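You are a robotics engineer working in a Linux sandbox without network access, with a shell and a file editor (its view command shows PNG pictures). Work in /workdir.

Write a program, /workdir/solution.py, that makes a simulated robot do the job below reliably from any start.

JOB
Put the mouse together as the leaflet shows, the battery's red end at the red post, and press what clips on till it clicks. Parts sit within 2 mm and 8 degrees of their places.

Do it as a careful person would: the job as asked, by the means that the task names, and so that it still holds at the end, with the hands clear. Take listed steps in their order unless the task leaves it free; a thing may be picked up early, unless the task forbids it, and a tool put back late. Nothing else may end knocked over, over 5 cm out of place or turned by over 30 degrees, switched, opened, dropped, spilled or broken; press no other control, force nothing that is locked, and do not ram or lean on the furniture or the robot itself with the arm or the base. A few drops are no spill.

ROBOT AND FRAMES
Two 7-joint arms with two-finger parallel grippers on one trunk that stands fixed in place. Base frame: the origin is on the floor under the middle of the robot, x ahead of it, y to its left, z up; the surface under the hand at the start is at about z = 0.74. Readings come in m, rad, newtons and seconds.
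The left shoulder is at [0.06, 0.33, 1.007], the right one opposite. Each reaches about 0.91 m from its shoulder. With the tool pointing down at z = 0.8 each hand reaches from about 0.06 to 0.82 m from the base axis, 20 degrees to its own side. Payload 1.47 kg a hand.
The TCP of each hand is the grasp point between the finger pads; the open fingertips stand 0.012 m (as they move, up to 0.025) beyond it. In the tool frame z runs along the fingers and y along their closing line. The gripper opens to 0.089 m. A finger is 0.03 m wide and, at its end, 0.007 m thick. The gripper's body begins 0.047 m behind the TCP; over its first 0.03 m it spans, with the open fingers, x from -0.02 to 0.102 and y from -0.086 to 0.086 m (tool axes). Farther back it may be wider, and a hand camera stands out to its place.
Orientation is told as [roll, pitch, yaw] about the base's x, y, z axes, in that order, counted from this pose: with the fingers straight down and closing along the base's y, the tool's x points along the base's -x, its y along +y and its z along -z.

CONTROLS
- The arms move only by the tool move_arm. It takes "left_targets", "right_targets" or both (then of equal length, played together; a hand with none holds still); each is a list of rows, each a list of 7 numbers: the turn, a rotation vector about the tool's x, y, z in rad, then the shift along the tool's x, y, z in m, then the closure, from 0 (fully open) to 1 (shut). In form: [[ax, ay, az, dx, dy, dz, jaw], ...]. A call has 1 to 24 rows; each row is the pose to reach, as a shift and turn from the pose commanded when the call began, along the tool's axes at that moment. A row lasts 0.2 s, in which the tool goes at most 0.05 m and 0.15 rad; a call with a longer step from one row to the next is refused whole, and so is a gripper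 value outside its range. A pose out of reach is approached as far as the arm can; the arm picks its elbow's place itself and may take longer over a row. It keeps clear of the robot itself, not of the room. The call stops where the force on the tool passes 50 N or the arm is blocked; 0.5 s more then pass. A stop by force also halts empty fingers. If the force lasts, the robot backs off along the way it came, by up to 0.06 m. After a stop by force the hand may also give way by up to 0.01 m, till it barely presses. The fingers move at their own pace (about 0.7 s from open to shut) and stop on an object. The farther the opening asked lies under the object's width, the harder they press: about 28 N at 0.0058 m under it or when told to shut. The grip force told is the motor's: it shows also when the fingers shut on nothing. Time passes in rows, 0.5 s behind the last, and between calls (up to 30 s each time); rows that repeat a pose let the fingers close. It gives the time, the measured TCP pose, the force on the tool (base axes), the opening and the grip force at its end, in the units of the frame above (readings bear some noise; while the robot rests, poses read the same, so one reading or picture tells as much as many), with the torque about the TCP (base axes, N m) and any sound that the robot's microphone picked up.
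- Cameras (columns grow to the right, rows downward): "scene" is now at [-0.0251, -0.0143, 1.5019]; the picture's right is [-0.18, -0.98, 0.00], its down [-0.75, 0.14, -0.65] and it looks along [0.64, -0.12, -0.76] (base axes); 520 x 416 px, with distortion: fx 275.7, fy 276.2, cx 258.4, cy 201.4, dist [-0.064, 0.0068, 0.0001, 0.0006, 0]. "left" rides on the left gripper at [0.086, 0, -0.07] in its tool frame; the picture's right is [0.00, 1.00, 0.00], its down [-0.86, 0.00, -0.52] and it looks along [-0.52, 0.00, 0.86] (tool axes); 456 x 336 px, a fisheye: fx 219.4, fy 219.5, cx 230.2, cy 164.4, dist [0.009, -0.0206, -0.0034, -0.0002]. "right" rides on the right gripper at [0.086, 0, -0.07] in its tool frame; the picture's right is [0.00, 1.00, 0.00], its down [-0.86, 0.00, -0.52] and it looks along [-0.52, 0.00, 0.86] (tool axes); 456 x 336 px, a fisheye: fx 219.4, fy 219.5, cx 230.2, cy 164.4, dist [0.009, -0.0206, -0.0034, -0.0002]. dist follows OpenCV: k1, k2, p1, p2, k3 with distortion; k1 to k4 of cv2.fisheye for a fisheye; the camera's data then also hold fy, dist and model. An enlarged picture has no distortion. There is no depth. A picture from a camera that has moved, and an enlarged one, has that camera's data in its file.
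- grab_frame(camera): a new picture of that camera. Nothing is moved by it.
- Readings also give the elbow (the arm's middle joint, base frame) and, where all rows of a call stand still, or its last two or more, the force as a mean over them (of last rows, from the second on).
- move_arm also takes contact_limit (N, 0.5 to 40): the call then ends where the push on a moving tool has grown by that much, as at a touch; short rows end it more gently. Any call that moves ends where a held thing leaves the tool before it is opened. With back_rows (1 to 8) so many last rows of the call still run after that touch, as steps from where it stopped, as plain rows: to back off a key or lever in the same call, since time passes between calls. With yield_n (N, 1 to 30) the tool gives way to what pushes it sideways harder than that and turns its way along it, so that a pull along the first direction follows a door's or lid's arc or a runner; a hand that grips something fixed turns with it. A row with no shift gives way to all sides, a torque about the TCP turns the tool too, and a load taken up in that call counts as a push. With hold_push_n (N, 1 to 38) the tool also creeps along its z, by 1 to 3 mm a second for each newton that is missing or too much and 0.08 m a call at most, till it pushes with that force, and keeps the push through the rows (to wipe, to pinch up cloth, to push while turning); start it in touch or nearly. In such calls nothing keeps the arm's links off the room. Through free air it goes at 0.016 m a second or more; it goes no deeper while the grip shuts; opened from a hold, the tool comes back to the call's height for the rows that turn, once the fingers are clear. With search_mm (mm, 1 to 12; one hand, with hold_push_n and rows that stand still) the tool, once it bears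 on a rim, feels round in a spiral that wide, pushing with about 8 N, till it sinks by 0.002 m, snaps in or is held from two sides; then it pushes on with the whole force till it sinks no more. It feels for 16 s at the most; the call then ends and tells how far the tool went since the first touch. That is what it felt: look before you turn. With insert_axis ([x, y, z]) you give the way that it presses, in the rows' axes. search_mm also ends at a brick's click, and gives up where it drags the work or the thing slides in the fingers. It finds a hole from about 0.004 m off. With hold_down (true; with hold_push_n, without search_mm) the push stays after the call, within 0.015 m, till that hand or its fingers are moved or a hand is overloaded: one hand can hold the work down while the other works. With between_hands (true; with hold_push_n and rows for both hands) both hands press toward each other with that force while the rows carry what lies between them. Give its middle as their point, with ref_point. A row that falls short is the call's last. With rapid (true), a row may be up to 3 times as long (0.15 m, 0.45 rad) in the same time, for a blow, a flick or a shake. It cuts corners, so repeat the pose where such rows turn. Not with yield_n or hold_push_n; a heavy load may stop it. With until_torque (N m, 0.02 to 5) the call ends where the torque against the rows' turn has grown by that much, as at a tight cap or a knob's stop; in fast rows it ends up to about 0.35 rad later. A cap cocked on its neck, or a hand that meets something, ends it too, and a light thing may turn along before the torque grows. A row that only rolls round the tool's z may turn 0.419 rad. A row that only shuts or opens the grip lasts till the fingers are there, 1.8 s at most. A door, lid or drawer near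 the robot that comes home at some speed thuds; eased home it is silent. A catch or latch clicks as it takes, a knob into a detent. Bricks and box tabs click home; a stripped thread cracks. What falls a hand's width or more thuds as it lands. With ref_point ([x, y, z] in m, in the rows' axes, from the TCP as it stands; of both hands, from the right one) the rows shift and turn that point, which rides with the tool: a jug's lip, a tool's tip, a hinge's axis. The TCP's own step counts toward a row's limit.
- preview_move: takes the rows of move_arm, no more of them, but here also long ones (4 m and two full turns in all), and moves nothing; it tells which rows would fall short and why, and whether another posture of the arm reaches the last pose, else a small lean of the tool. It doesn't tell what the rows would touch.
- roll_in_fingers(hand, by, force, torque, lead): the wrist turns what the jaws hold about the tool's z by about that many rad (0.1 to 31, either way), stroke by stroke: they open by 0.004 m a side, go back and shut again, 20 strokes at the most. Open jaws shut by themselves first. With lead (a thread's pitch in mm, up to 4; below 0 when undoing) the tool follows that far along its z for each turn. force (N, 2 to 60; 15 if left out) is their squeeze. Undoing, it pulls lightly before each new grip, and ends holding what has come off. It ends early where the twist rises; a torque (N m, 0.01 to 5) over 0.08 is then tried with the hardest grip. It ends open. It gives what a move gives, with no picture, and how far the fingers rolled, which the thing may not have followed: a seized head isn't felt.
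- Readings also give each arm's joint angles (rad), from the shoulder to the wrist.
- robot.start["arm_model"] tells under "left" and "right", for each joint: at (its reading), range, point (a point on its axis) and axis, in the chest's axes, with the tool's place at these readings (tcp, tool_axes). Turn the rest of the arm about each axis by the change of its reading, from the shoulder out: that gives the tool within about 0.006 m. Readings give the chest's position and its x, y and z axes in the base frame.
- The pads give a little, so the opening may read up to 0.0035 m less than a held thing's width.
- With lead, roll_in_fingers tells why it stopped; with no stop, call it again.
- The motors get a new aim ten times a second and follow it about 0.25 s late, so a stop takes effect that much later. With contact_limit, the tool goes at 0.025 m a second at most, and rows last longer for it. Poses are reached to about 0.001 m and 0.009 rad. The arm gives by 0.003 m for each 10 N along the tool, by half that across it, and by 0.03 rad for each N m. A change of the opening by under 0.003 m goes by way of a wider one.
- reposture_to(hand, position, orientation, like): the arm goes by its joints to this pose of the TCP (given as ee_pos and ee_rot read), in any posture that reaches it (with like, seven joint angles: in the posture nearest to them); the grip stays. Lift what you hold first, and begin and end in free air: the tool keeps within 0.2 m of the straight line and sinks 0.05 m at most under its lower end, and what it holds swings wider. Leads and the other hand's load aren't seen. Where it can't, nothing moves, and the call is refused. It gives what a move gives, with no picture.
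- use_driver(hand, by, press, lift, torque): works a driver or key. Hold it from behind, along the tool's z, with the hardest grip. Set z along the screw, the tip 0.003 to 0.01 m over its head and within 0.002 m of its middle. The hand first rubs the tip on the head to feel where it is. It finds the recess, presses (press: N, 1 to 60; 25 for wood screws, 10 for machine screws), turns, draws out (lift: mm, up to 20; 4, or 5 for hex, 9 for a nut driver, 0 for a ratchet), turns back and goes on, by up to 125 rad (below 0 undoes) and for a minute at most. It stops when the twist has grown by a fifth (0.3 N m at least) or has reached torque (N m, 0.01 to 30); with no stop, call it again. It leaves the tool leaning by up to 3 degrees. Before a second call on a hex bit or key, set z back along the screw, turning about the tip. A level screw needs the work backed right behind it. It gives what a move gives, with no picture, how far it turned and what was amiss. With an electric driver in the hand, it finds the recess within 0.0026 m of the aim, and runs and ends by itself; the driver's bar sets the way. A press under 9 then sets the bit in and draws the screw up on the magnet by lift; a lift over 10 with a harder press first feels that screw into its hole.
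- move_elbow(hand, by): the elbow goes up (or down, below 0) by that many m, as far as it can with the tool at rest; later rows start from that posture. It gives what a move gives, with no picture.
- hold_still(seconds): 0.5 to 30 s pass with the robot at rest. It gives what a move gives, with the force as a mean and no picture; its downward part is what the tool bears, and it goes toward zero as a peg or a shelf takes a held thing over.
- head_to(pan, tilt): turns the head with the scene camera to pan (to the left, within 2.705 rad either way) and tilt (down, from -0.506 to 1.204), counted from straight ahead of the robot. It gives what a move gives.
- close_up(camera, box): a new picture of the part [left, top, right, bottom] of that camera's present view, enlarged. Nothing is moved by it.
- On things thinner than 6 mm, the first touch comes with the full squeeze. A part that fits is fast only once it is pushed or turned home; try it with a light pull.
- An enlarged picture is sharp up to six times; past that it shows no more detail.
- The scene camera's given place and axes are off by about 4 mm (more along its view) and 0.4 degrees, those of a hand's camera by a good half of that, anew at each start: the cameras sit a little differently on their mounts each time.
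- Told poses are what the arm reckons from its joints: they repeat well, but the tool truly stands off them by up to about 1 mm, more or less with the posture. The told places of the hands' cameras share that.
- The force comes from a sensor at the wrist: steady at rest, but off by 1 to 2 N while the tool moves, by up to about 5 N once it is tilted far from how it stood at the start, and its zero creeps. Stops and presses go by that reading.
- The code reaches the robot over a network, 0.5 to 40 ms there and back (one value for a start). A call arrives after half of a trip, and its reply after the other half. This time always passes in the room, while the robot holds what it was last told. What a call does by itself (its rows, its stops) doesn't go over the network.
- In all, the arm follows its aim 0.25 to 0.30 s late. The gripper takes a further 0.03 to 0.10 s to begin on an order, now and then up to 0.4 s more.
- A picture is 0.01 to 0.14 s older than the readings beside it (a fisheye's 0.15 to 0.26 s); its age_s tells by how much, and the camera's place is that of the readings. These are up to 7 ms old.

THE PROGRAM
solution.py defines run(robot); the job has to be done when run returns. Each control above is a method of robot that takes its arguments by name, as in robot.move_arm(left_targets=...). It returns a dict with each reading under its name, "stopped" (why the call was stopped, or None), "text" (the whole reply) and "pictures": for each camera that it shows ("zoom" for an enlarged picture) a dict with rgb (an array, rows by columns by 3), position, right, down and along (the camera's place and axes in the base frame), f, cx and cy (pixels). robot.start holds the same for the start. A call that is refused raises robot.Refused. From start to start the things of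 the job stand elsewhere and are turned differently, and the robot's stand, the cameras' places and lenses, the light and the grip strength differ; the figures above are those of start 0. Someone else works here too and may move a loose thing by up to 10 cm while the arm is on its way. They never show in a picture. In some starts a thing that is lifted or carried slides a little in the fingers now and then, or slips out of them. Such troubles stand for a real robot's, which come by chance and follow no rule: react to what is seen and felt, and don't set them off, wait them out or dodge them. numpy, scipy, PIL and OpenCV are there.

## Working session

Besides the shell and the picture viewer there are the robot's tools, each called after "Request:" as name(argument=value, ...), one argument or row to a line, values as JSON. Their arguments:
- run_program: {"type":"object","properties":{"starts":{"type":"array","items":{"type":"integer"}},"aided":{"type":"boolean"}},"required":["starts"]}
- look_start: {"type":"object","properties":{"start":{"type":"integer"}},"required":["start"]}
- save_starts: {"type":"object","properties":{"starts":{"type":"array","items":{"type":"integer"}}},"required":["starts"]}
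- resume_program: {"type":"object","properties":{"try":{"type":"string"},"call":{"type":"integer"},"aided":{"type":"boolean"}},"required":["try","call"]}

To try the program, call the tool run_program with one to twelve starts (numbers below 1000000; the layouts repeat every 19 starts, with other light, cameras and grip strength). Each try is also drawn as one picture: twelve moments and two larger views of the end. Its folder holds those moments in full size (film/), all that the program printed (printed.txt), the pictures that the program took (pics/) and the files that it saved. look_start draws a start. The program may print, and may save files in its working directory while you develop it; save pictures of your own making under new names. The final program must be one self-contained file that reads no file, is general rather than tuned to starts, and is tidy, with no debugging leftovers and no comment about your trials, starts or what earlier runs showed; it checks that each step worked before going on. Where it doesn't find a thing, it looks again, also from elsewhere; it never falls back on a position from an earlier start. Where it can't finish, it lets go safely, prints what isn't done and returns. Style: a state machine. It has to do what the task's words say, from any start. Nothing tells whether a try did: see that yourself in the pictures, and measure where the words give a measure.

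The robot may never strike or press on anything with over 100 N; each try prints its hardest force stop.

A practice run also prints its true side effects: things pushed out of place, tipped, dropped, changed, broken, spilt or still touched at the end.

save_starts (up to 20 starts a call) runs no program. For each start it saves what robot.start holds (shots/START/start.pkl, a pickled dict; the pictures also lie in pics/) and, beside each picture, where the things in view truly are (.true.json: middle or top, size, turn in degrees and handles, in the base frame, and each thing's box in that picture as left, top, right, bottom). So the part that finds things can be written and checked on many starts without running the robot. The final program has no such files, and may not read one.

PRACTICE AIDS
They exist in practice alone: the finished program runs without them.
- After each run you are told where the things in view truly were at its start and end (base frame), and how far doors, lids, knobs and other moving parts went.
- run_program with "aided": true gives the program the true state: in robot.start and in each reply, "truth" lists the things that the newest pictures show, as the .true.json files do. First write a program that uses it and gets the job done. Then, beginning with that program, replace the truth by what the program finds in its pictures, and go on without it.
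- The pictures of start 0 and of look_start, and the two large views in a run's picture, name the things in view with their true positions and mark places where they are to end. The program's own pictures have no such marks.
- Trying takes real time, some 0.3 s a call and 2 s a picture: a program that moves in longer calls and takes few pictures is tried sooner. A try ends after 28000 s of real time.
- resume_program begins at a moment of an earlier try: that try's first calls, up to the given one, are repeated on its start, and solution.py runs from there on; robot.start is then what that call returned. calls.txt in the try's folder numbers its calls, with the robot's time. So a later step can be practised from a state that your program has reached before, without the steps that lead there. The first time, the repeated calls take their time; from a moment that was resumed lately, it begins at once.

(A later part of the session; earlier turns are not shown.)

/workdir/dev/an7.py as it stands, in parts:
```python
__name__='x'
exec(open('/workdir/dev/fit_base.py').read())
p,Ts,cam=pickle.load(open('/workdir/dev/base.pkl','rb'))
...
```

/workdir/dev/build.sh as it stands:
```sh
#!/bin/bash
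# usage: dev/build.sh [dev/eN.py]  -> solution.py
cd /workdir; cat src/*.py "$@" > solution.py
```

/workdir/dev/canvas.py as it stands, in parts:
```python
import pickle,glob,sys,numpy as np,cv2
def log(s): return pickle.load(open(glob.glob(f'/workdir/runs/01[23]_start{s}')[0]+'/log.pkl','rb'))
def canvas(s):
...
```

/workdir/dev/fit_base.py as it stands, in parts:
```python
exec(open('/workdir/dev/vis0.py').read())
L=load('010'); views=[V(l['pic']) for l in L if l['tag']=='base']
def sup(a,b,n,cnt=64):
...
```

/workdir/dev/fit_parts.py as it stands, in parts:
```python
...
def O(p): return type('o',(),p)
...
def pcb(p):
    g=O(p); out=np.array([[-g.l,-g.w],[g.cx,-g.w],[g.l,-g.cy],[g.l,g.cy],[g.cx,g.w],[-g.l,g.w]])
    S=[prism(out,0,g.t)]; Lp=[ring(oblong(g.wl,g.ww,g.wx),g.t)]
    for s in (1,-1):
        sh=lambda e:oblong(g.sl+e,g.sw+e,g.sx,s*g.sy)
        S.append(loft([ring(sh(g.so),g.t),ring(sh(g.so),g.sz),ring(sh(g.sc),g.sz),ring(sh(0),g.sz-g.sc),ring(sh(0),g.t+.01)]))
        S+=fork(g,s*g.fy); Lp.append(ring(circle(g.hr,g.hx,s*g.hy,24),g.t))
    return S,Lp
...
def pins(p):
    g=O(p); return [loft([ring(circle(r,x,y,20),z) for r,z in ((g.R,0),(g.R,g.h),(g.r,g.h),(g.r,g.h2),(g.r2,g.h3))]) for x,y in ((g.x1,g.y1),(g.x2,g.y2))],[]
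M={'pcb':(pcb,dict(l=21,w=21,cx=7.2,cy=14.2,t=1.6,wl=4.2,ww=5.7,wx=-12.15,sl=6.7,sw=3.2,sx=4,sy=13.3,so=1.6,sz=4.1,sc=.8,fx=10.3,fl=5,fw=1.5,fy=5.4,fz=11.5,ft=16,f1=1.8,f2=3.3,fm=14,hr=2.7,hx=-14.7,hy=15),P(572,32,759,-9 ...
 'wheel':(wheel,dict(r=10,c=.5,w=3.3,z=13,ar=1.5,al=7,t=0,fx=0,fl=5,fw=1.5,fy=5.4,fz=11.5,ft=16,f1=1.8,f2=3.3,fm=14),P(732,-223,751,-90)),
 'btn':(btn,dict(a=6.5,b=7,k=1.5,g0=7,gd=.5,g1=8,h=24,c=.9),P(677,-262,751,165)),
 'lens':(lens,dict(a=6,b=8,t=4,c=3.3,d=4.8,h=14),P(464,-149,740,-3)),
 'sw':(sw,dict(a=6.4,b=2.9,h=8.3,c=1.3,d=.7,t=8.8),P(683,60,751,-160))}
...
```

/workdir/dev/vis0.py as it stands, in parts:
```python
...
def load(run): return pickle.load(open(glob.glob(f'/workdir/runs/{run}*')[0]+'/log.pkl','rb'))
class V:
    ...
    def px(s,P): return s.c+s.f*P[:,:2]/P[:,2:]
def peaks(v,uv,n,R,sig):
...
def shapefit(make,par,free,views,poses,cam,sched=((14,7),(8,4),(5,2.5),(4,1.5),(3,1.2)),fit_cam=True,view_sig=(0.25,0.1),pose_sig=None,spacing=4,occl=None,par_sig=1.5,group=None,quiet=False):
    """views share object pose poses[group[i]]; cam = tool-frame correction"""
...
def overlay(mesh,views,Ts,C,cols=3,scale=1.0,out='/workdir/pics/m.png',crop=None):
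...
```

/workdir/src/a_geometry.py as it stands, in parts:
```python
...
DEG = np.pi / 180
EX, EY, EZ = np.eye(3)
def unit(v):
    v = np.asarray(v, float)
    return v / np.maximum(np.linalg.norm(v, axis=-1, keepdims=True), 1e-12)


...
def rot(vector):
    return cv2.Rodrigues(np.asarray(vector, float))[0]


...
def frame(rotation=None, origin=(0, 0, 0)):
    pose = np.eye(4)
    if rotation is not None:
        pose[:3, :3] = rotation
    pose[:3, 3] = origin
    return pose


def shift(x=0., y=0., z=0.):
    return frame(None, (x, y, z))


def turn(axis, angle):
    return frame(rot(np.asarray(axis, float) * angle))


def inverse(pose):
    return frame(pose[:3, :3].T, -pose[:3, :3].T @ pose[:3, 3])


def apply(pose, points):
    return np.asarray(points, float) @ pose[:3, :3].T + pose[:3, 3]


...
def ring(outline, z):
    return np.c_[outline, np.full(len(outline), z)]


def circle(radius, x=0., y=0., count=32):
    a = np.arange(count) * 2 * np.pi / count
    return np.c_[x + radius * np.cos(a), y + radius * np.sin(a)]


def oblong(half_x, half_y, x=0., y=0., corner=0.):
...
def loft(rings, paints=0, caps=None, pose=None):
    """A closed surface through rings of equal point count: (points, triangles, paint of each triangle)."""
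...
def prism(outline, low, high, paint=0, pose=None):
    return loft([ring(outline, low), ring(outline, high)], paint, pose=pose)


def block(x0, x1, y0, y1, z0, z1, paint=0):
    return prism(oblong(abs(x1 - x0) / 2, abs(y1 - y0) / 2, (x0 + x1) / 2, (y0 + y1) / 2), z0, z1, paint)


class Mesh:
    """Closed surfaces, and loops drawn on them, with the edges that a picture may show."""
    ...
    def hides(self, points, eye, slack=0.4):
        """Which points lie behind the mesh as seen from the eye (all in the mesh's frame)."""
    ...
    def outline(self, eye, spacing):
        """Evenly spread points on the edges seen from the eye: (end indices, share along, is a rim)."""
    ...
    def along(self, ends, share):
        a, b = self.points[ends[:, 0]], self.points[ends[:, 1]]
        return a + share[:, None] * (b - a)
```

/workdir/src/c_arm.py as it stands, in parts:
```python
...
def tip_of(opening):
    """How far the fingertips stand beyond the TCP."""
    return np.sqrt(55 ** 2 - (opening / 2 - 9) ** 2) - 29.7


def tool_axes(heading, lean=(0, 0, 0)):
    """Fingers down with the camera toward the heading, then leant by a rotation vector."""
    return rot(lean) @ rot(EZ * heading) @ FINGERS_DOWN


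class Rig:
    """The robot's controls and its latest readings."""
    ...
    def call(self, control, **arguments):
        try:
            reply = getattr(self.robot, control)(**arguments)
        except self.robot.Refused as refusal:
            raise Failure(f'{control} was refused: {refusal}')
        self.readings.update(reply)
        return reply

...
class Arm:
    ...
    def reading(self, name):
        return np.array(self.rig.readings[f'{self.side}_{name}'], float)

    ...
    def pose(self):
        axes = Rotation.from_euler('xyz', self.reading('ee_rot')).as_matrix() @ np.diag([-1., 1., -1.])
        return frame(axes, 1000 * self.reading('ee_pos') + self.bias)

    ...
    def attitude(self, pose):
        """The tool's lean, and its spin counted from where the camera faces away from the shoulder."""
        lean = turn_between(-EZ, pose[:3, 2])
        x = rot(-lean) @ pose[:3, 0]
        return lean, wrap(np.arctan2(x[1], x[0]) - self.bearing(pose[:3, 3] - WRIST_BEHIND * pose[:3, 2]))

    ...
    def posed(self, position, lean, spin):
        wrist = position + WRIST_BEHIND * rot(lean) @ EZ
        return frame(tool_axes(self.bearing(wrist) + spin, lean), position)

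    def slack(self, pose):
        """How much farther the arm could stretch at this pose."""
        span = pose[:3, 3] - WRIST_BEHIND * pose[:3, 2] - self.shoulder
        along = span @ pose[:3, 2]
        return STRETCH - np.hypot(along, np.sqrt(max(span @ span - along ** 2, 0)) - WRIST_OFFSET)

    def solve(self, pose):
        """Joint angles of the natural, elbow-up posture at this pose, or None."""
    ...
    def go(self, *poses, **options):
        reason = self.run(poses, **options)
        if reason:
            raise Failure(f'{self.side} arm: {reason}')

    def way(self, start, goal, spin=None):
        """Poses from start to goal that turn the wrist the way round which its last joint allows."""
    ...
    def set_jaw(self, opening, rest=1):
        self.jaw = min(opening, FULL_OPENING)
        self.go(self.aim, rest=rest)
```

View /workdir/pics/m.png

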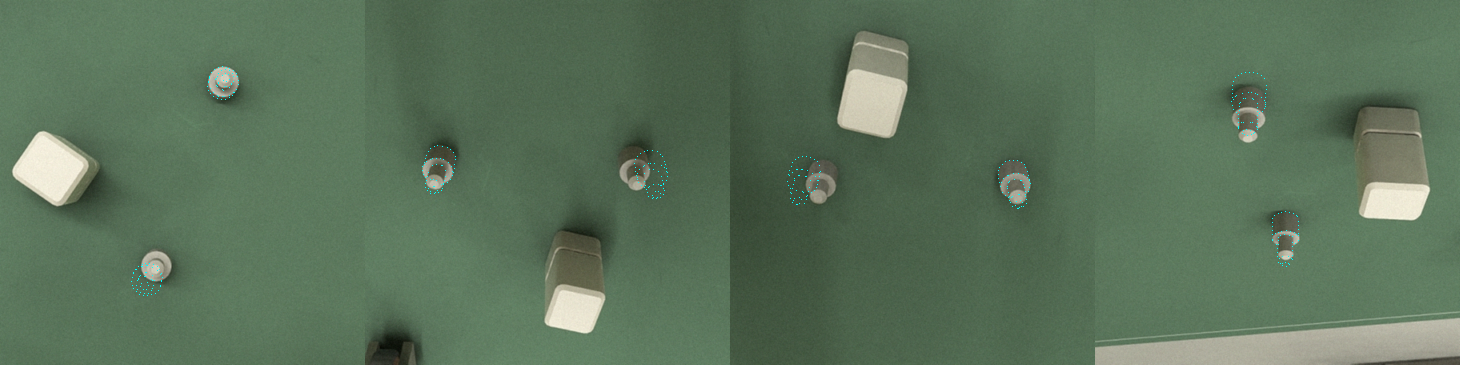

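```bash
cd /workdir && cat > dev/fit_station.py <<'EOF'
exec(open('/workdir/dev/fit_parts.py').read().split("if __name__")[0])
B=pickle.load(open('/workdir/dev/base.pkl','rb'))[1][0]
views=[V(l['pic']) for l in L if l['tag']=='pins']
par=dict(R=4,h=6.5,r=2.2,h2=12,r2=1.2,h3=13.2,x1=194.5,y1=45,x2=194.5,y2=-5)
p,Ts,_,C=shapefit(pins,par,list(par),views,[B],cam,fit_cam=False,sched=((10,5),(7,3.5),(5,2.5),(4,1.5),(3,1.2),(3,1)),view_sig=(.3,.01),pose_sig=[.01]*6,par_sig=1.,spacing=2)
overlay(Mesh(*pins(p)),views,Ts*4,C,cols=4,scale=1.6,crop=.22,out='/workdir/pics/m1.png')
for name in ('pcb','wheel'):
    make,par,T=M[name]; views=[V(l['pic']) for l in L if l['tag']==name]
    p,Ts,_,C=shapefit(make,par,[],views,[T],cam,fit_cam=False,sched=((40,8),(20,3),(6,3),(4,1.5)),view_sig=(.2,.01),pose_sig=[2,2,.3,.2,.2,2],quiet=True)
    print(name,(inverse(B)@Ts[0])[:3,3])
    if name=='pcb':
        def rails(p):
            g=O(p); return [block(g.x0,g.x1,-g.w,g.w,-8,0),block(g.x2,g.x3,-g.w,g.w,-8,0)],[]
        pm=Mesh(*pcb(par)); T=Ts[0]; views=views[:4]+views[-1:]
        q,T2,_,C=shapefit(rails,dict(x0=-14,x1=-10,x2=10,x3=14,w=15),['x0','x1','x2','x3','w'],views,Ts,cam,fit_cam=False,sched=((19,8),(10,5),(7,3.5),(5,2.5),(4,1.5)),view_sig=(.1,.01),pose_sig=[.01]*6,occl=lambda i,P,c: pm.hides(apply(inverse(T),P),(inverse(T)@c)[:3,3])&(np.arange(len(P))>0))
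        overlay(Mesh(*rails(q)),views,Ts*8,C,cols=5,scale=.72,out='/workdir/pics/m2.png')
a=cv2.imread('/workdir/pics/m1.png'); b=cv2.imread('/workdir/pics/m2.png'); w=min(a.shape[1],b.shape[1]); cv2.imwrite('/workdir/pics/m.png',np.vstack([a[:,:w],b[:,:w]]))
EOF
python3 dev/fit_station.py
```

```text
inliers 0.91 rms 0.35 cam [ 1.48 -0.45  0.39 -0.56 -0.4  -0.06] view rms [0.14 0.17 0.08 0.   0.   0.  ]
R=3.86(0.02) h=6.59(0.13) r=2.11(0.03) h2=11.86(0.14) r2=1.09(0.06) h3=12.97(0.17) x1=194.87(0.16) y1=45.09(0.17) x2=194.88(0.16) y2=-5.01(0.16)
pose [666.25 -97.42 751.69] [  0.03   0.07 -89.91]
pcb [-130.29  -95.26    7.56]
inliers 0.56 rms 0.59 cam [ 1.48 -0.45  0.39 -0.56 -0.4  -0.06] view rms [0.02 0.03 0.   0.   0.   0.  ]
x0=-14.36(0.14) x1=-10.33(0.16) x2=9.80(0.11) x3=13.62(0.11) w=16.64(0.09)
pose [570.8   32.72 759.36] [ -0.03  -0.1  -89.82]
wheel [125.15  65.21  -0.34]
```

View /workdir/pics/m.png

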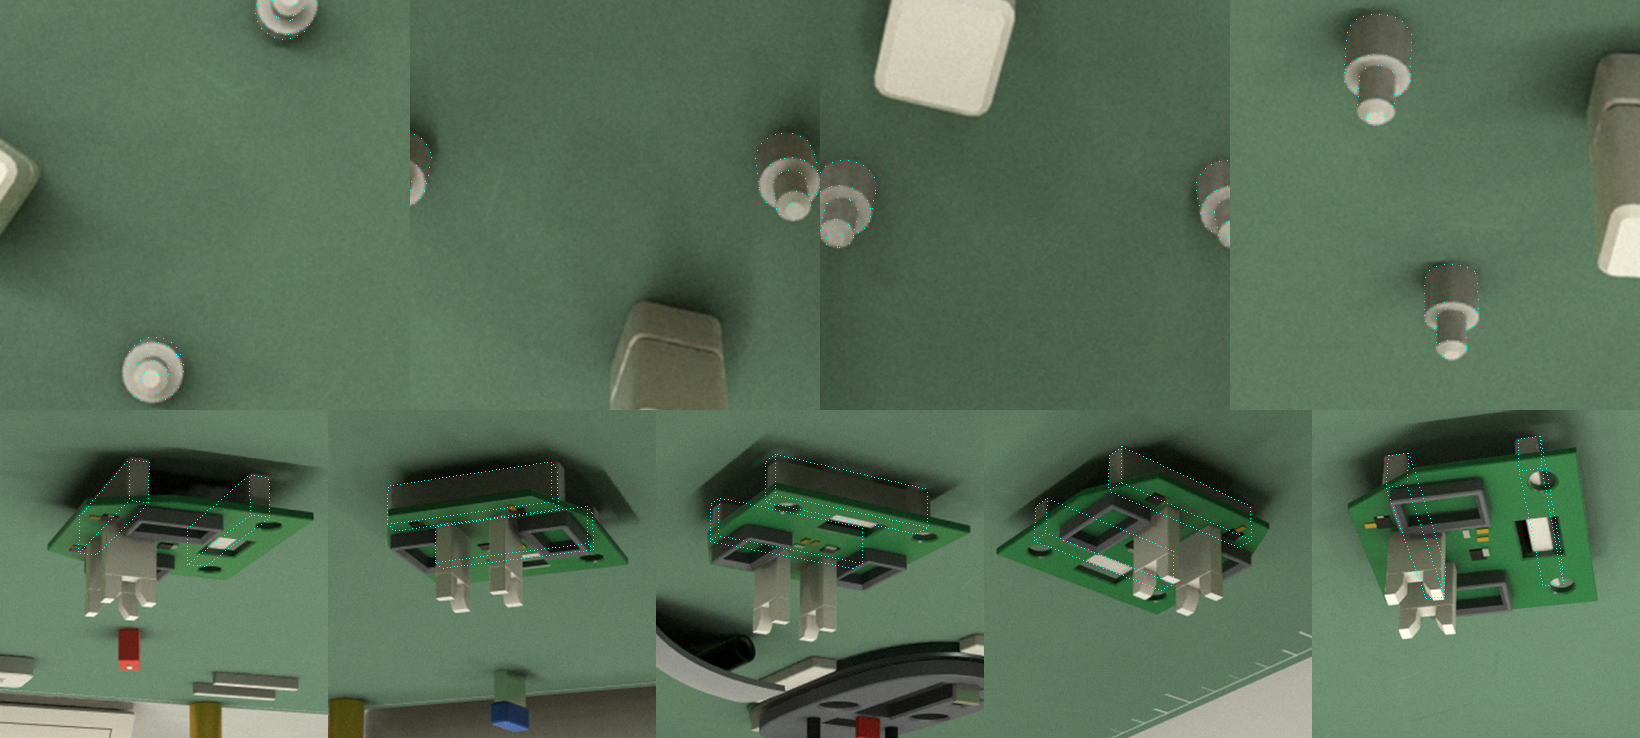

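```bash
cd /workdir && cat > dev/fit_station2.py <<'EOF'
exec(open('/workdir/dev/fit_base.py').read().replace("L=load('010'); views=[V(l['pic']) for l in L if l['tag']=='base']","").split("if __name__")[0])
bp=pickle.load(open('/workdir/dev/base.pkl','rb'))[0]; base=make(bp)
def station(p):
    g=type('o',(),p); S=list(base[0]); Lp=list(base[1])
    S+=[block(g.bx0,g.bx1,g.by0,g.by1,-g.bt,0),block(g.hx-g.hl,g.hx+g.hl,g.hy-g.hw,g.hy+g.hw,0,g.hz)]
    Lp.append(ring(oblong(g.il,g.iw,g.hx,g.hy),g.hz))
    for s in (1,-1): S.append(block(g.rx-g.rl,g.rx+g.rl,g.ry+s*g.r0,g.ry+s*g.r1,0,g.rz))
    for y in (45,-5): S.append(loft([ring(circle(r,194.5,y,12),z) for r,z in ((3.9,0),(3.9,6.7),(2.1,6.7),(2.1,12),(1.1,13.1))]))
    S.append(block(-130-14,-130-10,-95-17,-95+17,0,8,9))
    return S,Lp,[9]
par=dict(bx0=-300,bx1=300,by0=-175,by1=115,bt=11,hx=-110,hy=70,hl=14,hw=10,hz=5,il=6.5,iw=2.7,rx=-200,ry=70,rl=15,r0=7.5,r1=10.5,rz=3)
for s in (9,3):
    L=pickle.load(open(glob.glob(f'/workdir/runs/01[23]_start{s}')[0]+'/log.pkl','rb')); views=[V(l['pic']) for l in L[1:]]; b=L[0]['base']*1000
    T=frame(rot([0,0,-np.pi/2]),(*b,751))
    views=[v for v in views]
    for i,v in enumerate(views[:1]): print(v.told[:3,3])
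    p,Ts,cam,C=shapefit(station,par,[],views,[T],np.zeros(6),fit_cam=False,sched=((19,15),(19,10),(12,6),(6,3),(4,1.5)),view_sig=(.01,.001),pose_sig=[10,10,10,1,1,1],spacing=2,quiet=True)
    p,Ts,cam,C=shapefit(station,par,list(par),views,Ts,np.zeros(6),fit_cam=False,sched=((15,8),(10,5),(6,3),(4,1.5),(3,1)),view_sig=(.1,.001),pose_sig=[10,10,10,1,1,1],spacing=1.5,par_sig=3)
    print(b); par=p
overlay(Mesh(*station(p)),views,Ts*6,C,cols=3)
EOF
python3 dev/fit_station2.py
```

```text
[ -24.1   -5.6 1501.6]
inliers 0.53 rms 0.53 cam [ 0.  0.  0. -0.  0. -0.] view rms [0.   0.04 0.   0.   0.   0.  ]
bx0=-297.22(0.71) bx1=298.24(0.78) by0=-176.27(0.54) by1=112.46(0.61) bt=10.28(0.19) hx=-110.03(2.11) hy=71.07(0.70) hl=13.80(2.11) hw=12.17(0.35) hz=0.66(0.81) il=6.49(2.97) iw=2.70(3.00) rx=-200.00(3.00) ry=70.73(0.59) rl=15.00(3.00) r0=12.83(0.33) r1=12.83(0.32) rz=0.13(0.55)
pose [677.36 -46.24 740.65] [  4.31   0.33 -90.24]
[667. -48.]
[ -23.9    0.3 1501.5]
inliers 0.93 rms 0.36 cam [ 0.  0.  0.  0.  0. -0.] view rms [0.03 0.02 0.01 0.   0.   0.  ]
bx0=-294.55(0.37) bx1=295.09(0.29) by0=-184.46(0.27) by1=112.82(0.30) bt=0.03(0.12) hx=-112.66(0.40) hy=70.28(0.87) hl=6.65(0.48) hw=9.97(0.53) hz=-0.04(0.95) il=6.41(0.48) iw=2.72(3.00) rx=-200.00(3.00) ry=68.43(0.35) rl=15.00(3.00) r0=10.72(0.54) r1=10.72(0.42) rz=-0.01(0.52)
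pose [673.78   3.42 754.19] [  0.55   0.13 -89.71]
[667.   2.]
```

View /workdir/pics/m.png

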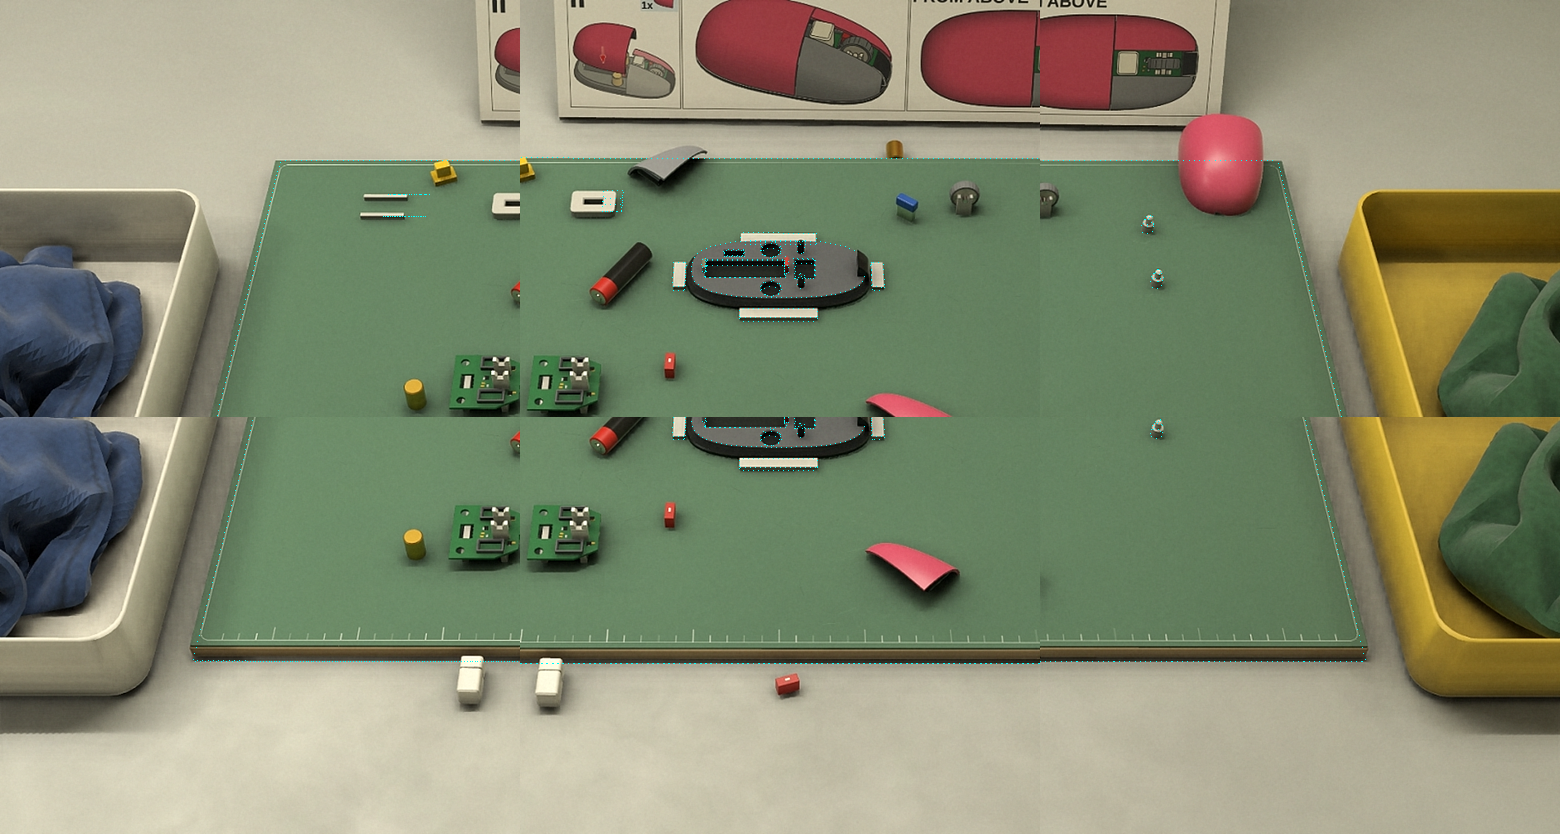

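```bash
cd /workdir && python3 - <<'EOF'
s=open('dev/fit_station2.py').read()
s=s.replace("hx=-110,hy=70,hl=14,hw=10,hz=5","hx=-124,hy=70,hl=13.5,hw=9,hz=5").replace("rx=-200,ry=70,rl=15,r0=7.5,r1=10.5,rz=3","rx=-212,ry=70,rl=13.5,r0=7.5,r1=10,rz=3")
a=s.index("for s in (9,3):")
s=s[:a]+'''
views=[];Ts=[];grp=[]
for s in (3,0,6,10):
    L=pickle.load(open(glob.glob(f'/workdir/runs/01[23]_start{s}')[0]+'/log.pkl','rb')); vs=[V(l['pic']) for l in L[1:]]; b=L[0]['base']*1000
    T=frame(rot([0,0,-np.pi/2]),(*b,751))
    bs=lambda p:base
    p,T1,cam,C=shapefit(bs,par,[],vs[1:2],[T],np.zeros(6),fit_cam=False,sched=((40,4),(4,2),(3,1)),view_sig=(.01,.001),pose_sig=[10,10,3,.3,.3,.5],spacing=2,quiet=True)
    p,T1,cam,C=shapefit(station,par,[],vs,T1,np.zeros(6),fit_cam=False,sched=((5,3),(4,2),(3,1.5)),view_sig=(.01,.001),pose_sig=[5,5,5,.5,.5,.5],spacing=3)
    views+=vs; Ts+=T1; grp+=[len(Ts)-1]*6
p,Ts,cam,C=shapefit(station,par,list(par),views,Ts,np.zeros(6),fit_cam=False,sched=((5,3),(4,2),(3,1.5),(3,1)),view_sig=(.1,.001),pose_sig=[5,5,5,.5,.5,.5],spacing=2,par_sig=1,group=grp)
overlay(Mesh(*station(p)),views[:6],Ts[:1]*6,C,cols=3)
# rays -> leaflet / baskets
from itertools import product
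for k in range(4):
    print(k,Ts[k][:3,3])
pickle.dump((Ts,C),open('/workdir/dev/scene.pkl','wb'))
def hit(i,u,v,z):
    vv=views[i]; A=inverse(Ts[grp[i]])@C[i]; d=A[:3,:3]@np.r_[(np.array([u,v])-vv.c)/vv.f,1]; return A[:3,3]+d*(z-A[2,3])/d[2]
print('leaflet foot',hit(1,40,121,-11),hit(2,181,126,-11))
print('left basket rim',hit(0,100,190,49),hit(0,218,235,49),hit(3,50,219,49),hit(3,150,180,49))
print('right basket rim',hit(2,400,191,49),hit(2,300,235,49),hit(5,450,222,49))
'''
open('dev/fit_station2.py','w').write(s)
EOF
python3 dev/fit_station2.py; python3 - <<'EOF'
import json
d=json.load(open('/workdir/shots/0/pics/000_scene.true.json'))
for t in (d if isinstance(d,list) else d['things']): print(t)
EOF
```

```text
inliers 0.89 rms 0.47 cam [-0. -0. -0.  0.  0.  0.] view rms [0. 0. 0. 0. 0. 0.]

pose [676.92   3.46 750.5 ] [ -0.01   0.09 -89.77]
inliers 0.92 rms 0.48 cam [ 0. -0. -0.  0. -0. -0.] view rms [0. 0. 0. 0. 0. 0.]

pose [ 665.77 -101.56  745.48] [ -0.57  -0.11 -90.51]
inliers 0.91 rms 0.48 cam [-0.  0. -0.  0. -0.  0.] view rms [0. 0. 0. 0. 0. 0.]

pose [670.13  -3.12 752.6 ] [ -0.09  -0.35 -89.71]
inliers 0.91 rms 0.50 cam [-0. -0. -0.  0.  0. -0.] view rms [0. 0. 0. 0. 0. 0.]

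pose [670.54   6.83 754.21] [ -0.23   0.11 -90.07]
inliers 0.94 rms 0.40 cam [-0. -0.  0. -0.  0. -0.] view rms [0.02 0.03 0.01 0.   0.   0.  ]
bx0=-298.76(0.20) bx1=298.83(0.19) by0=-174.00(0.14) by1=113.85(0.16) bt=11.45(0.09) hx=-125.04(0.17) hy=67.60(0.26) hl=14.75(0.15) hw=6.69(0.16) hz=6.46(0.30) il=6.68(0.39) iw=1.27(0.30) rx=-212.05(0.89) ry=67.59(0.23) rl=13.51(0.89) r0=9.05(0.16) r1=9.23(0.16) rz=2.97(0.23)
pose [674.31   3.42 753.49] [  0.16   0.12 -89.74]
pose [ 663.25 -101.25  748.45] [ -0.41  -0.11 -90.51]
pose [667.62  -3.13 755.55] [  0.12  -0.34 -89.7 ]
pose [667.96   6.74 757.16] [ -0.05   0.14 -90.03]
0 [674.31   3.42 753.49]
1 [ 663.25 -101.25  748.45]
2 [667.62  -3.13 755.55]
3 [667.96   6.74 757.16]
leaflet foot [-157.86  164.3   -11.  ] [265.21 162.68 -11.  ]
left basket rim [-388.3    32.15   49.  ] [-303.34   -8.68   49.  ] [-357.36 -202.62   49.  ] [-308.22 -175.76   49.  ]
right basket rim [377.33  32.1   49.  ] [304.14  -8.02  49.  ] [ 347.58 -203.79   49.  ]
{'name': 'blue receiver', 'centre': [0.618, 0.169, 0.759], 'size': [0.014, 0.006, 0.017], 'yaw': -79.0, 'tilt': 0, 'foot_top_z': [0.751, 0.768]}
{'name': 'brass weight', 'centre': [0.776, 0.12, 0.759], 'size': [0.012, 0.012, 0.017], 'yaw': 107.0, 'tilt': 0, 'foot_top_z': [0.751, 0.768]}
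{'name': 'brass weight', 'centre': [0.683, 0.186, 0.759], 'size': [0.012, 0.012, 0.017], 'yaw': 17.0, 'tilt': 0, 'foot_top_z': [0.751, 0.768]}
{'name': 'yellow lens', 'centre': [0.464, -0.149, 0.747], 'size': [0.012, 0.016, 0.014], 'yaw': -3.0, 'tilt': 0, 'foot_top_z': [0.74, 0.754]}
{'name': 'mouse circuit board', 'centre': [0.572, 0.032, 0.767], 'size': [0.042, 0.042, 0.016], 'yaw': -90.0, 'tilt': 0, 'foot_top_z': [0.759, 0.775], 'box': [207, 210, 221, 221]}
{'name': 'grey scroll wheel', 'centre': [0.732, -0.223, 0.764], 'size': [0.02, 0.014, 0.02], 'yaw': -90.0, 'tilt': 18, 'foot_top_z': [0.751, 0.776]}
{'name': 'mouse battery', 'centre': [0.735, 0.197, 0.758], 'size': [0.05, 0.014, 0.014], 'yaw': -128.0, 'tilt': 0, 'foot_top_z': [0.751, 0.765]}
{'name': 'white speed button', 'centre': [0.677, -0.262, 0.763], 'size': [0.013, 0.014, 0.024], 'yaw': 165.0, 'tilt': 0, 'foot_top_z': [0.751, 0.775], 'box': [288, 179, 292, 185]}
{'name': 'pink button cover', 'centre': [0.553, -0.232, 0.761], 'size': [0.049, 0.021, 0.031], 'yaw': 109.0, 'tilt': 81, 'foot_top_z': [0.746, 0.775], 'box': [285, 203, 300, 215]}
{'name': 'grey button cover', 'centre': [0.583, -0.065, 0.761], 'size': [0.049, 0.021, 0.031], 'yaw': 161.0, 'tilt': 81, 'foot_top_z': [0.746, 0.775], 'box': [236, 201, 247, 215]}
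{'name': 'pink palm shell', 'centre': [0.565, -0.339, 0.768], 'size': [0.068, 0.058, 0.034], 'yaw': -156.0, 'tilt': 0, 'foot_top_z': [0.751, 0.785], 'box': [310, 194, 331, 213]}
{'name': 'blue t-shirt', 'centre': [0.569, 0.364, 0.773], 'corners': [[0.47, 0.373, 0.781], [0.606, 0.258, 0.751], [0.691, 0.322, 0.754], [0.564, 0.482, 0.759]], 'top_z': 0.829, 'own_corners': [[0.689, 0.327, 0.746], [0.576, 0.426, 0.746], [0.557, 0.4, 0.745], [0.613, 0.289, 0.745]], 'lies_open': 0.2, 'neck': [0.505, 0.388, 0.749], 'box': [77, 200, 149, 253]}
{'name': 'green t-shirt', 'centre': [0.57, -0.572, 0.773], 'corners': [[0.47, -0.563, 0.781], [0.606, -0.678, 0.751], [0.691, -0.614, 0.754], [0.565, -0.454, 0.759]], 'top_z': 0.829, 'own_corners': [[0.689, -0.609, 0.746], [0.577, -0.51, 0.746], [0.557, -0.536, 0.745], [0.613, -0.647, 0.745]], 'lies_open': 0.2, 'neck': [0.505, -0.548, 0.749], 'box': [348, 170, 407, 211]}
{'name': 'cream basket', 'centre': [0.582, 0.37, 0.77], 'size': [0.295, 0.24, 0.06], 'yaw': -90.0, 'tilt': 0, 'foot_top_z': [0.74, 0.8], 'box': [54, 191, 160, 267]}
{'name': 'green project board', 'centre': [0.637, -0.098, 0.753], 'size': [0.6, 0.29, 0.027], 'yaw': -90.0, 'tilt': 0, 'foot_top_z': [0.74, 0.767], 'box': [164, 162, 341, 245]}
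{'name': 'yellow basket', 'centre': [0.582, -0.566, 0.77], 'size': [0.295, 0.24, 0.06], 'yaw': -90.0, 'tilt': 0, 'foot_top_z': [0.74, 0.8], 'box': [328, 157, 432, 223]}
```

View /workdir/pics/m.png

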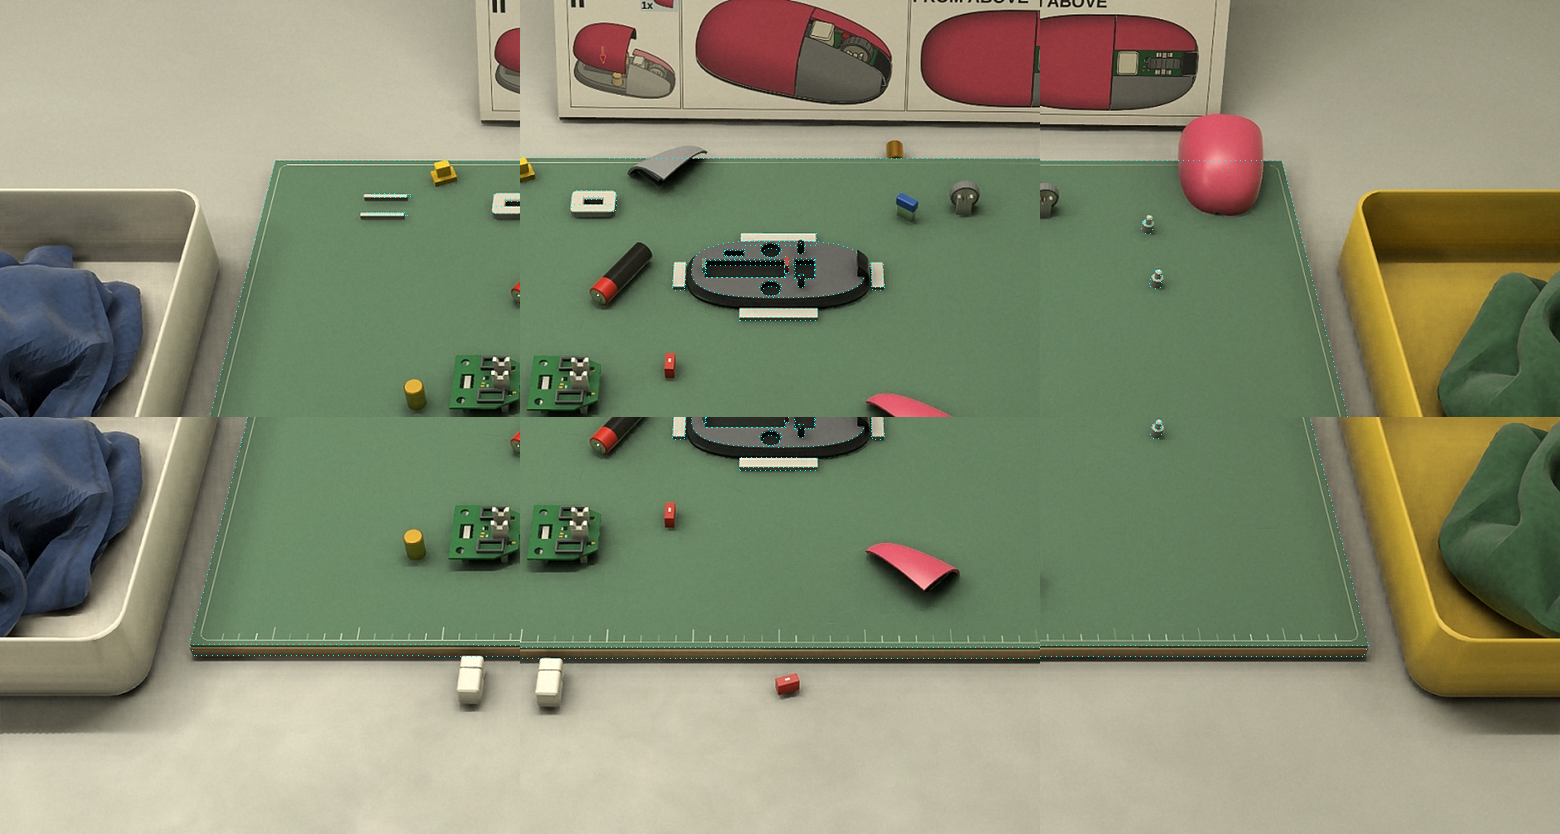

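```bash
cd /workdir && cat > dev/an_furn.py <<'EOF'
exec(open('/workdir/dev/fit_station2.py').read().split("views=[];Ts=[]")[0])
par.update(hx=-125,hl=14.5,hw=9)
rows=[];out={}
for s in range(19):
    L=pickle.load(open(glob.glob(f'/workdir/runs/01[23]_start{s}')[0]+'/log.pkl','rb')); vs=[V(l['pic']) for l in L[1:]]; b=L[0]['base']*1000
    T=frame(rot([0,0,-np.pi/2]),(*b,751)); bs=lambda p:base
    p,T1,cam,C=shapefit(bs,par,[],vs[1:2],[T],np.zeros(6),fit_cam=False,sched=((40,4),(4,2),(3,1)),view_sig=(.01,.001),pose_sig=[10,10,3,.3,.3,.5],spacing=2,quiet=True)
    p,T1,cam,C=shapefit(station,par,[],vs,T1,np.zeros(6),fit_cam=False,sched=((5,3),(4,2),(3,1.5)),view_sig=(.01,.001),pose_sig=[5,5,5,.5,.5,.5],spacing=5,quiet=True)
    out[s]=T1[0]
    def rect(xs,ys,z):
        X,Y=np.meshgrid(xs,ys); P=apply(T1[0],np.c_[X.ravel(),Y.ravel(),np.full(X.size,z)]); im=np.zeros((*X.shape,3),'u1')
        for v in vs:
            uv=v.px(apply(inverse(v.told),P)).reshape(*X.shape,2).astype('f4'); w=cv2.remap(v.rgb,uv[...,0],uv[...,1],cv2.INTER_LINEAR); ok=cv2.remap(np.ones(v.rgb.shape[:2],'u1'),uv[...,0],uv[...,1],cv2.INTER_NEAREST)>0; im[ok]=w[ok]
        return im
    a=rect(np.arange(-330,330.),np.arange(185,140,-1.),-11); a[:,30::50]//=2; a[185-165]//=2
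    l=rect(np.arange(-360,-280,.5),np.arange(50,-220,-6.),49); r=rect(np.arange(280,360,.5),np.arange(50,-220,-6.),49); l[:,::20]//=2; r[:,::20]//=2
    row=np.hstack([l,a,r]); cv2.putText(row,f'{s} {b.round()}',(165,15),0,.4,(255,0,0)); rows.append(row)
    tr=L[0]['truth']; tr=tr['things'] if isinstance(tr,dict) else tr
    print(s,b.round(),[(np.array(t['centre'][:2])*1000-b).round().tolist()+[t['yaw'],t['size']] for t in tr if 'basket' in t['name']])
pickle.dump(out,open('/workdir/dev/scene.pkl','wb'))
cv2.imwrite('/workdir/pics/m.png',np.vstack(rows)[...,::-1])
EOF
python3 dev/an_furn.py
```

```text
0 [667. -98.] [[-85.0, 468.0, -90.0, [0.295, 0.24, 0.06]], [-85.0, -468.0, -90.0, [0.295, 0.24, 0.06]]]
1 [667. -98.] [[-85.0, 468.0, -90.0, [0.295, 0.24, 0.06]], [-85.0, -468.0, -90.0, [0.295, 0.24, 0.06]]]
2 [667. -98.] [[-85.0, 468.0, -90.0, [0.295, 0.24, 0.06]], [-85.0, -468.0, -90.0, [0.295, 0.24, 0.06]]]
3 [667.   2.] [[-85.0, -468.0, -90.0, [0.295, 0.24, 0.06]], [-85.0, 468.0, -90.0, [0.295, 0.24, 0.06]]]
4 [717.  52.] [[-85.0, -468.0, -90.0, [0.295, 0.24, 0.06]], [-85.0, 468.0, -90.0, [0.295, 0.24, 0.06]]]
5 [ 667. -148.] [[-85.0, 468.0, -90.0, [0.295, 0.24, 0.06]], [-85.0, -468.0, -90.0, [0.295, 0.24, 0.06]]]
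6 [667.   2.] [[-85.0, -468.0, -90.0, [0.295, 0.24, 0.06]], [-85.0, 468.0, -90.0, [0.295, 0.24, 0.06]]]
7 [667.   2.] [[-85.0, -468.0, -90.0, [0.295, 0.24, 0.06]], [-85.0, 468.0, -90.0, [0.295, 0.24, 0.06]]]
8 [667. -48.] [[-85.0, 468.0, -90.0, [0.295, 0.24, 0.06]], [-85.0, -468.0, -90.0, [0.295, 0.24, 0.06]]]
9 [667. -48.] [[-85.0, 468.0, -90.0, [0.295, 0.24, 0.06]], [-85.0, -468.0, -90.0, [0.295, 0.24, 0.06]]]
10 [667.   2.] [[-85.0, 468.0, -90.0, [0.295, 0.24, 0.06]], [-85.0, -468.0, -90.0, [0.295, 0.24, 0.06]]]
11 [667. -48.] [[-85.0, 468.0, -90.0, [0.295, 0.24, 0.06]], [-85.0, -468.0, -90.0, [0.295, 0.24, 0.06]]]
12 [667.  52.] [[-85.0, -468.0, -90.0, [0.295, 0.24, 0.06]], [-85.0, 468.0, -90.0, [0.295, 0.24, 0.06]]]
13 [667. -48.] [[-85.0, 468.0, -90.0, [0.295, 0.24, 0.06]], [-85.0, -468.0, -90.0, [0.295, 0.24, 0.06]]]
14 [667.   2.] [[-85.0, -468.0, -90.0, [0.295, 0.24, 0.06]], [-85.0, 468.0, -90.0, [0.295, 0.24, 0.06]]]
15 [667. -48.] [[-85.0, 468.0, -90.0, [0.295, 0.24, 0.06]], [-85.0, -468.0, -90.0, [0.295, 0.24, 0.06]]]
16 [667. -48.] [[-85.0, 468.0, -90.0, [0.295, 0.24, 0.06]], [-85.0, -468.0, -90.0, [0.295, 0.24, 0.06]]]
17 [667.   2.] [[-85.0, -468.0, -90.0, [0.295, 0.24, 0.06]], [-85.0, 468.0, -90.0, [0.295, 0.24, 0.06]]]
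18 [667. -48.] [[-85.0, 468.0, -90.0, [0.295, 0.24, 0.06]], [-85.0, -468.0, -90.0, [0.295, 0.24, 0.06]]]
```

View /workdir/pics/m.png

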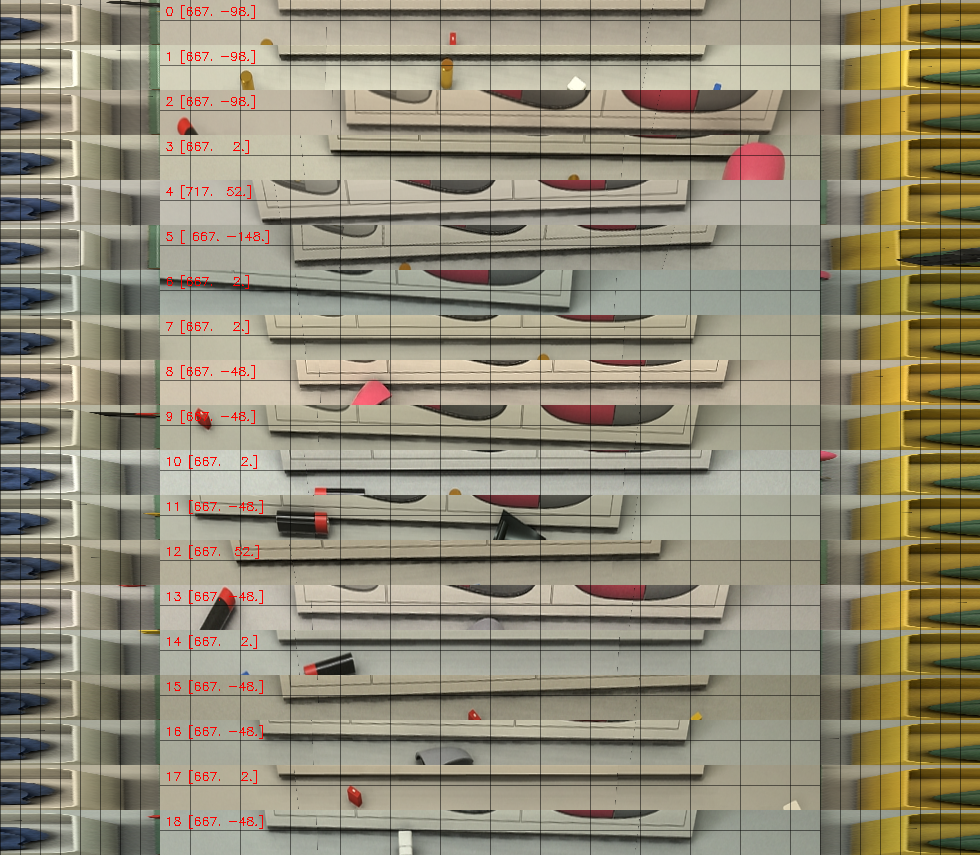

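```bash
cd /workdir && python3 - <<'EOF'
exec(open('/workdir/dev/vis0.py').read())
S=pickle.load(open('dev/scene.pkl','rb'))
def sheet(p):
    g=type('o',(),p); return [prism(oblong(g.w,g.l/2,0,g.l/2),-g.t,0,0,shift(0,0,g.t*np.cos(g.a*DEG/5))@turn(EX,g.a*DEG/5))],[]
ims=[]
for s,(x,y,yaw) in ((0,(2,170,0)),(9,(-8,152,-1.5)),(5,(14,154,3)),(12,(-42,167,1.2))):
    L=pickle.load(open(glob.glob(f'/workdir/runs/01[23]_start{s}')[0]+'/log.pkl','rb')); p=dict(L[0]['pic'])
    K=np.array([[p['f'],0,p['cx']],[0,p['fy'],p['cy']],[0,0,1]]); K2=np.array([[2*p['f'],0,260],[0,2*p['f'],300],[0,0,1]])
    p['rgb']=cv2.undistort(p['rgb'],K,np.array(p['dist']),None,K2); p.update(f=2*p['f'],cx=260,cy=300); v=V(p)
    T=S[s]@shift(x,y,-11)@turn(EZ,yaw*DEG); best=[]
    for a in (55,60,65,70):
      for l in (280,300,320):
        m=Mesh(*sheet(dict(w=212,l=l,t=5,a=5*a))); A=inverse(v.told)@T; e,sh,rim=m.outline(inverse(A)[:3,3],4/v.f); Q=m.along(e,sh); uv=v.px(apply(A,Q)); t=unit(v.px(apply(A,Q+1e-3*unit(m.points[e[:,1]]-m.points[e[:,0]])))-uv)
        best.append((peaks(v,uv,np.c_[-t[:,1],t[:,0]],5,3)[1].mean(),a,l))
    _,a,l=max(best)
    q,Ts,_,C=shapefit(sheet,dict(w=212,l=l,t=5,a=5*a),['w','l','a'],[v],[T],np.zeros(6),fit_cam=False,sched=((15,8),(10,5),(6,3),(4,2),(3,1.5)),view_sig=(.01,.001),pose_sig=[3,3,.01,.01,.01,1],par_sig=20)
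    print(q['a']/5,(inverse(S[s])@Ts[0])[:3,3]); overlay(Mesh(*sheet(q)),[v],Ts,C,cols=1); ims.append(cv2.imread('pics/m.png')[:330,70:450])
cv2.imwrite('pics/m.png',np.hstack(ims))
EOF
```

```text
inliers 1.00 rms 0.38 cam [ 0.  0.  0. -0.  0.  0.] view rms [0. 0. 0. 0. 0. 0.]
w=211.90(1.03) l=303.34(0.90) a=304.87(8.42)
pose [ 841.33 -102.34  732.72] [ -0.57  -0.1  -90.41]
60.973329174956305 [ -0.78 175.65 -11.  ]
inliers 0.98 rms 0.60 cam [ 0.  0.  0. -0.  0. -0.] view rms [0. 0. 0. 0. 0. 0.]
w=209.93(1.48) l=301.15(1.09) a=310.12(12.04)
pose [813.72 -35.99 731.19] [ -0.09  -0.31 -91.86]
62.02341928717109 [-10.75 154.21 -11.  ]
inliers 0.85 rms 0.54 cam [ 0.  0.  0. -0.  0. -0.] view rms [0. 0. 0. 0. 0. 0.]
w=210.30(1.31) l=293.03(1.28) a=289.64(10.72)
pose [ 819.88 -163.86  734.18] [ -0.02   0.09 -87.24]
57.92772464397723 [ 13.16 158.55 -11.  ]
inliers 0.97 rms 0.52 cam [ 0.  0.  0. -0.  0. -0.] view rms [0. 0. 0. 0. 0. 0.]
w=211.56(1.43) l=303.12(1.09) a=311.85(11.61)
pose [833.92 104.17 740.87] [ -0.25   0.3  -88.97]
62.37039498221994 [-44.12 168.87 -11.  ]
```

View /workdir/pics/m.png

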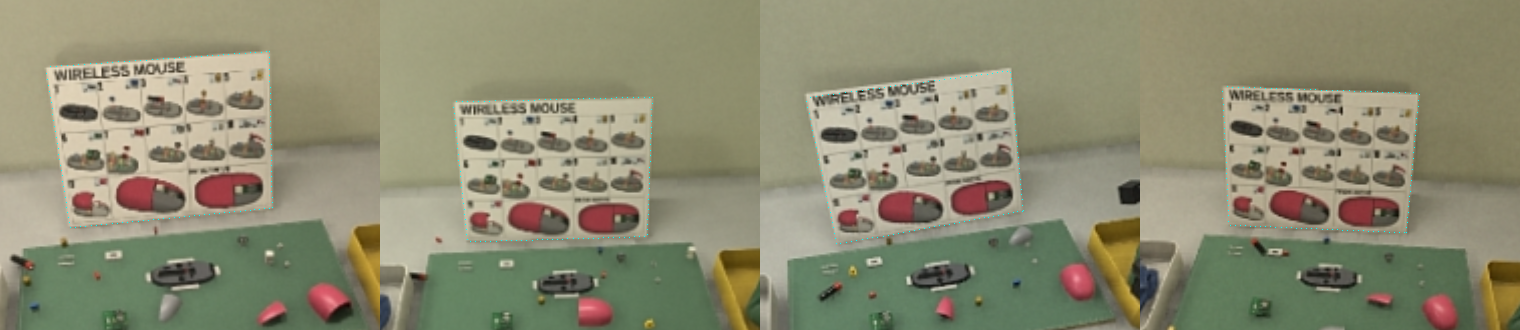

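```bash
cd /workdir
cat > dev/e11.py <<'EOF'

def run(robot):
    rig=Rig(robot); L,R=rig.arms; np.set_printoptions(suppress=True,precision=2,linewidth=150)
    for a in rig.arms:
        goal=a.posed(np.array([370,a.sign*400,1000.]),np.zeros(3),-a.sign*0.6)
        a.go(*a.way(a.aim,goal,a.spin))
        r=rig.call('reposture_to',hand=a.side,position=list(a.reading('ee_pos')),orientation=list(a.reading('ee_rot')),like=list(a.solve(goal))); a.aim=a.pose
        print(a.reading('joint angles'),a.solve(goal))
    a=R; a.jaw=0; pin=np.array([711.3,-292.1,751.6])
    for dx,d in ((0,0),(0,12),(0,14),(0,18),(12,12)):
        P=lambda h:frame(tool_axes(0),pin+[dx,-d,h+tip_of(0)])
        a.go(*a.way(a.aim,P(22),a.spin),rest=3)
        s=a.run([P(15),P(0.8)],stride=0.8,contact_limit=2.5); p=a.pose[:3,3]-pin-[0,0,tip_of(0)]
        print('probe',dx,d,s,p,a.force,a.opening)
        a.go(P(22))
    print(rig.readings['text']); print([k for k in rig.readings])
    a.go(frame(tool_axes(0),pin+[0,0,150]))
    for w in (10,20,24,50,46,44.5):
        a.set_jaw(w,3); print('jaw',w,a.opening,rig.readings['clock'])
    pos=np.array([640,-200,930.])
    for az in (0,45,90,135,180,-45,-90,-135):
      for lam,flip in ((60,0),(40,np.pi)):
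        d=np.array([np.cos(az*DEG),np.sin(az*DEG),0]); goal=frame(tool_axes(az*DEG+flip,np.cross(d,EZ)*lam*DEG),pos)
        q=a.solve(goal)
        if q is None: print(az,lam,'no ik',a.slack(goal).round(),a.attitude(goal)[1].round(2)); continue
        s=a.run(a.way(a.aim,goal),rest=2); print(az,lam,s,q,a.reading('joint angles'),a.force)
        s=a.run(a.way(a.aim,frame(tool_axes(0),pos))); 
        if s: print('back',s)
    print(a.reading('joint angles'),a.solve(a.pose),a.limits)
EOF
dev/build.sh dev/e11.py
```

```text
(no output)
```

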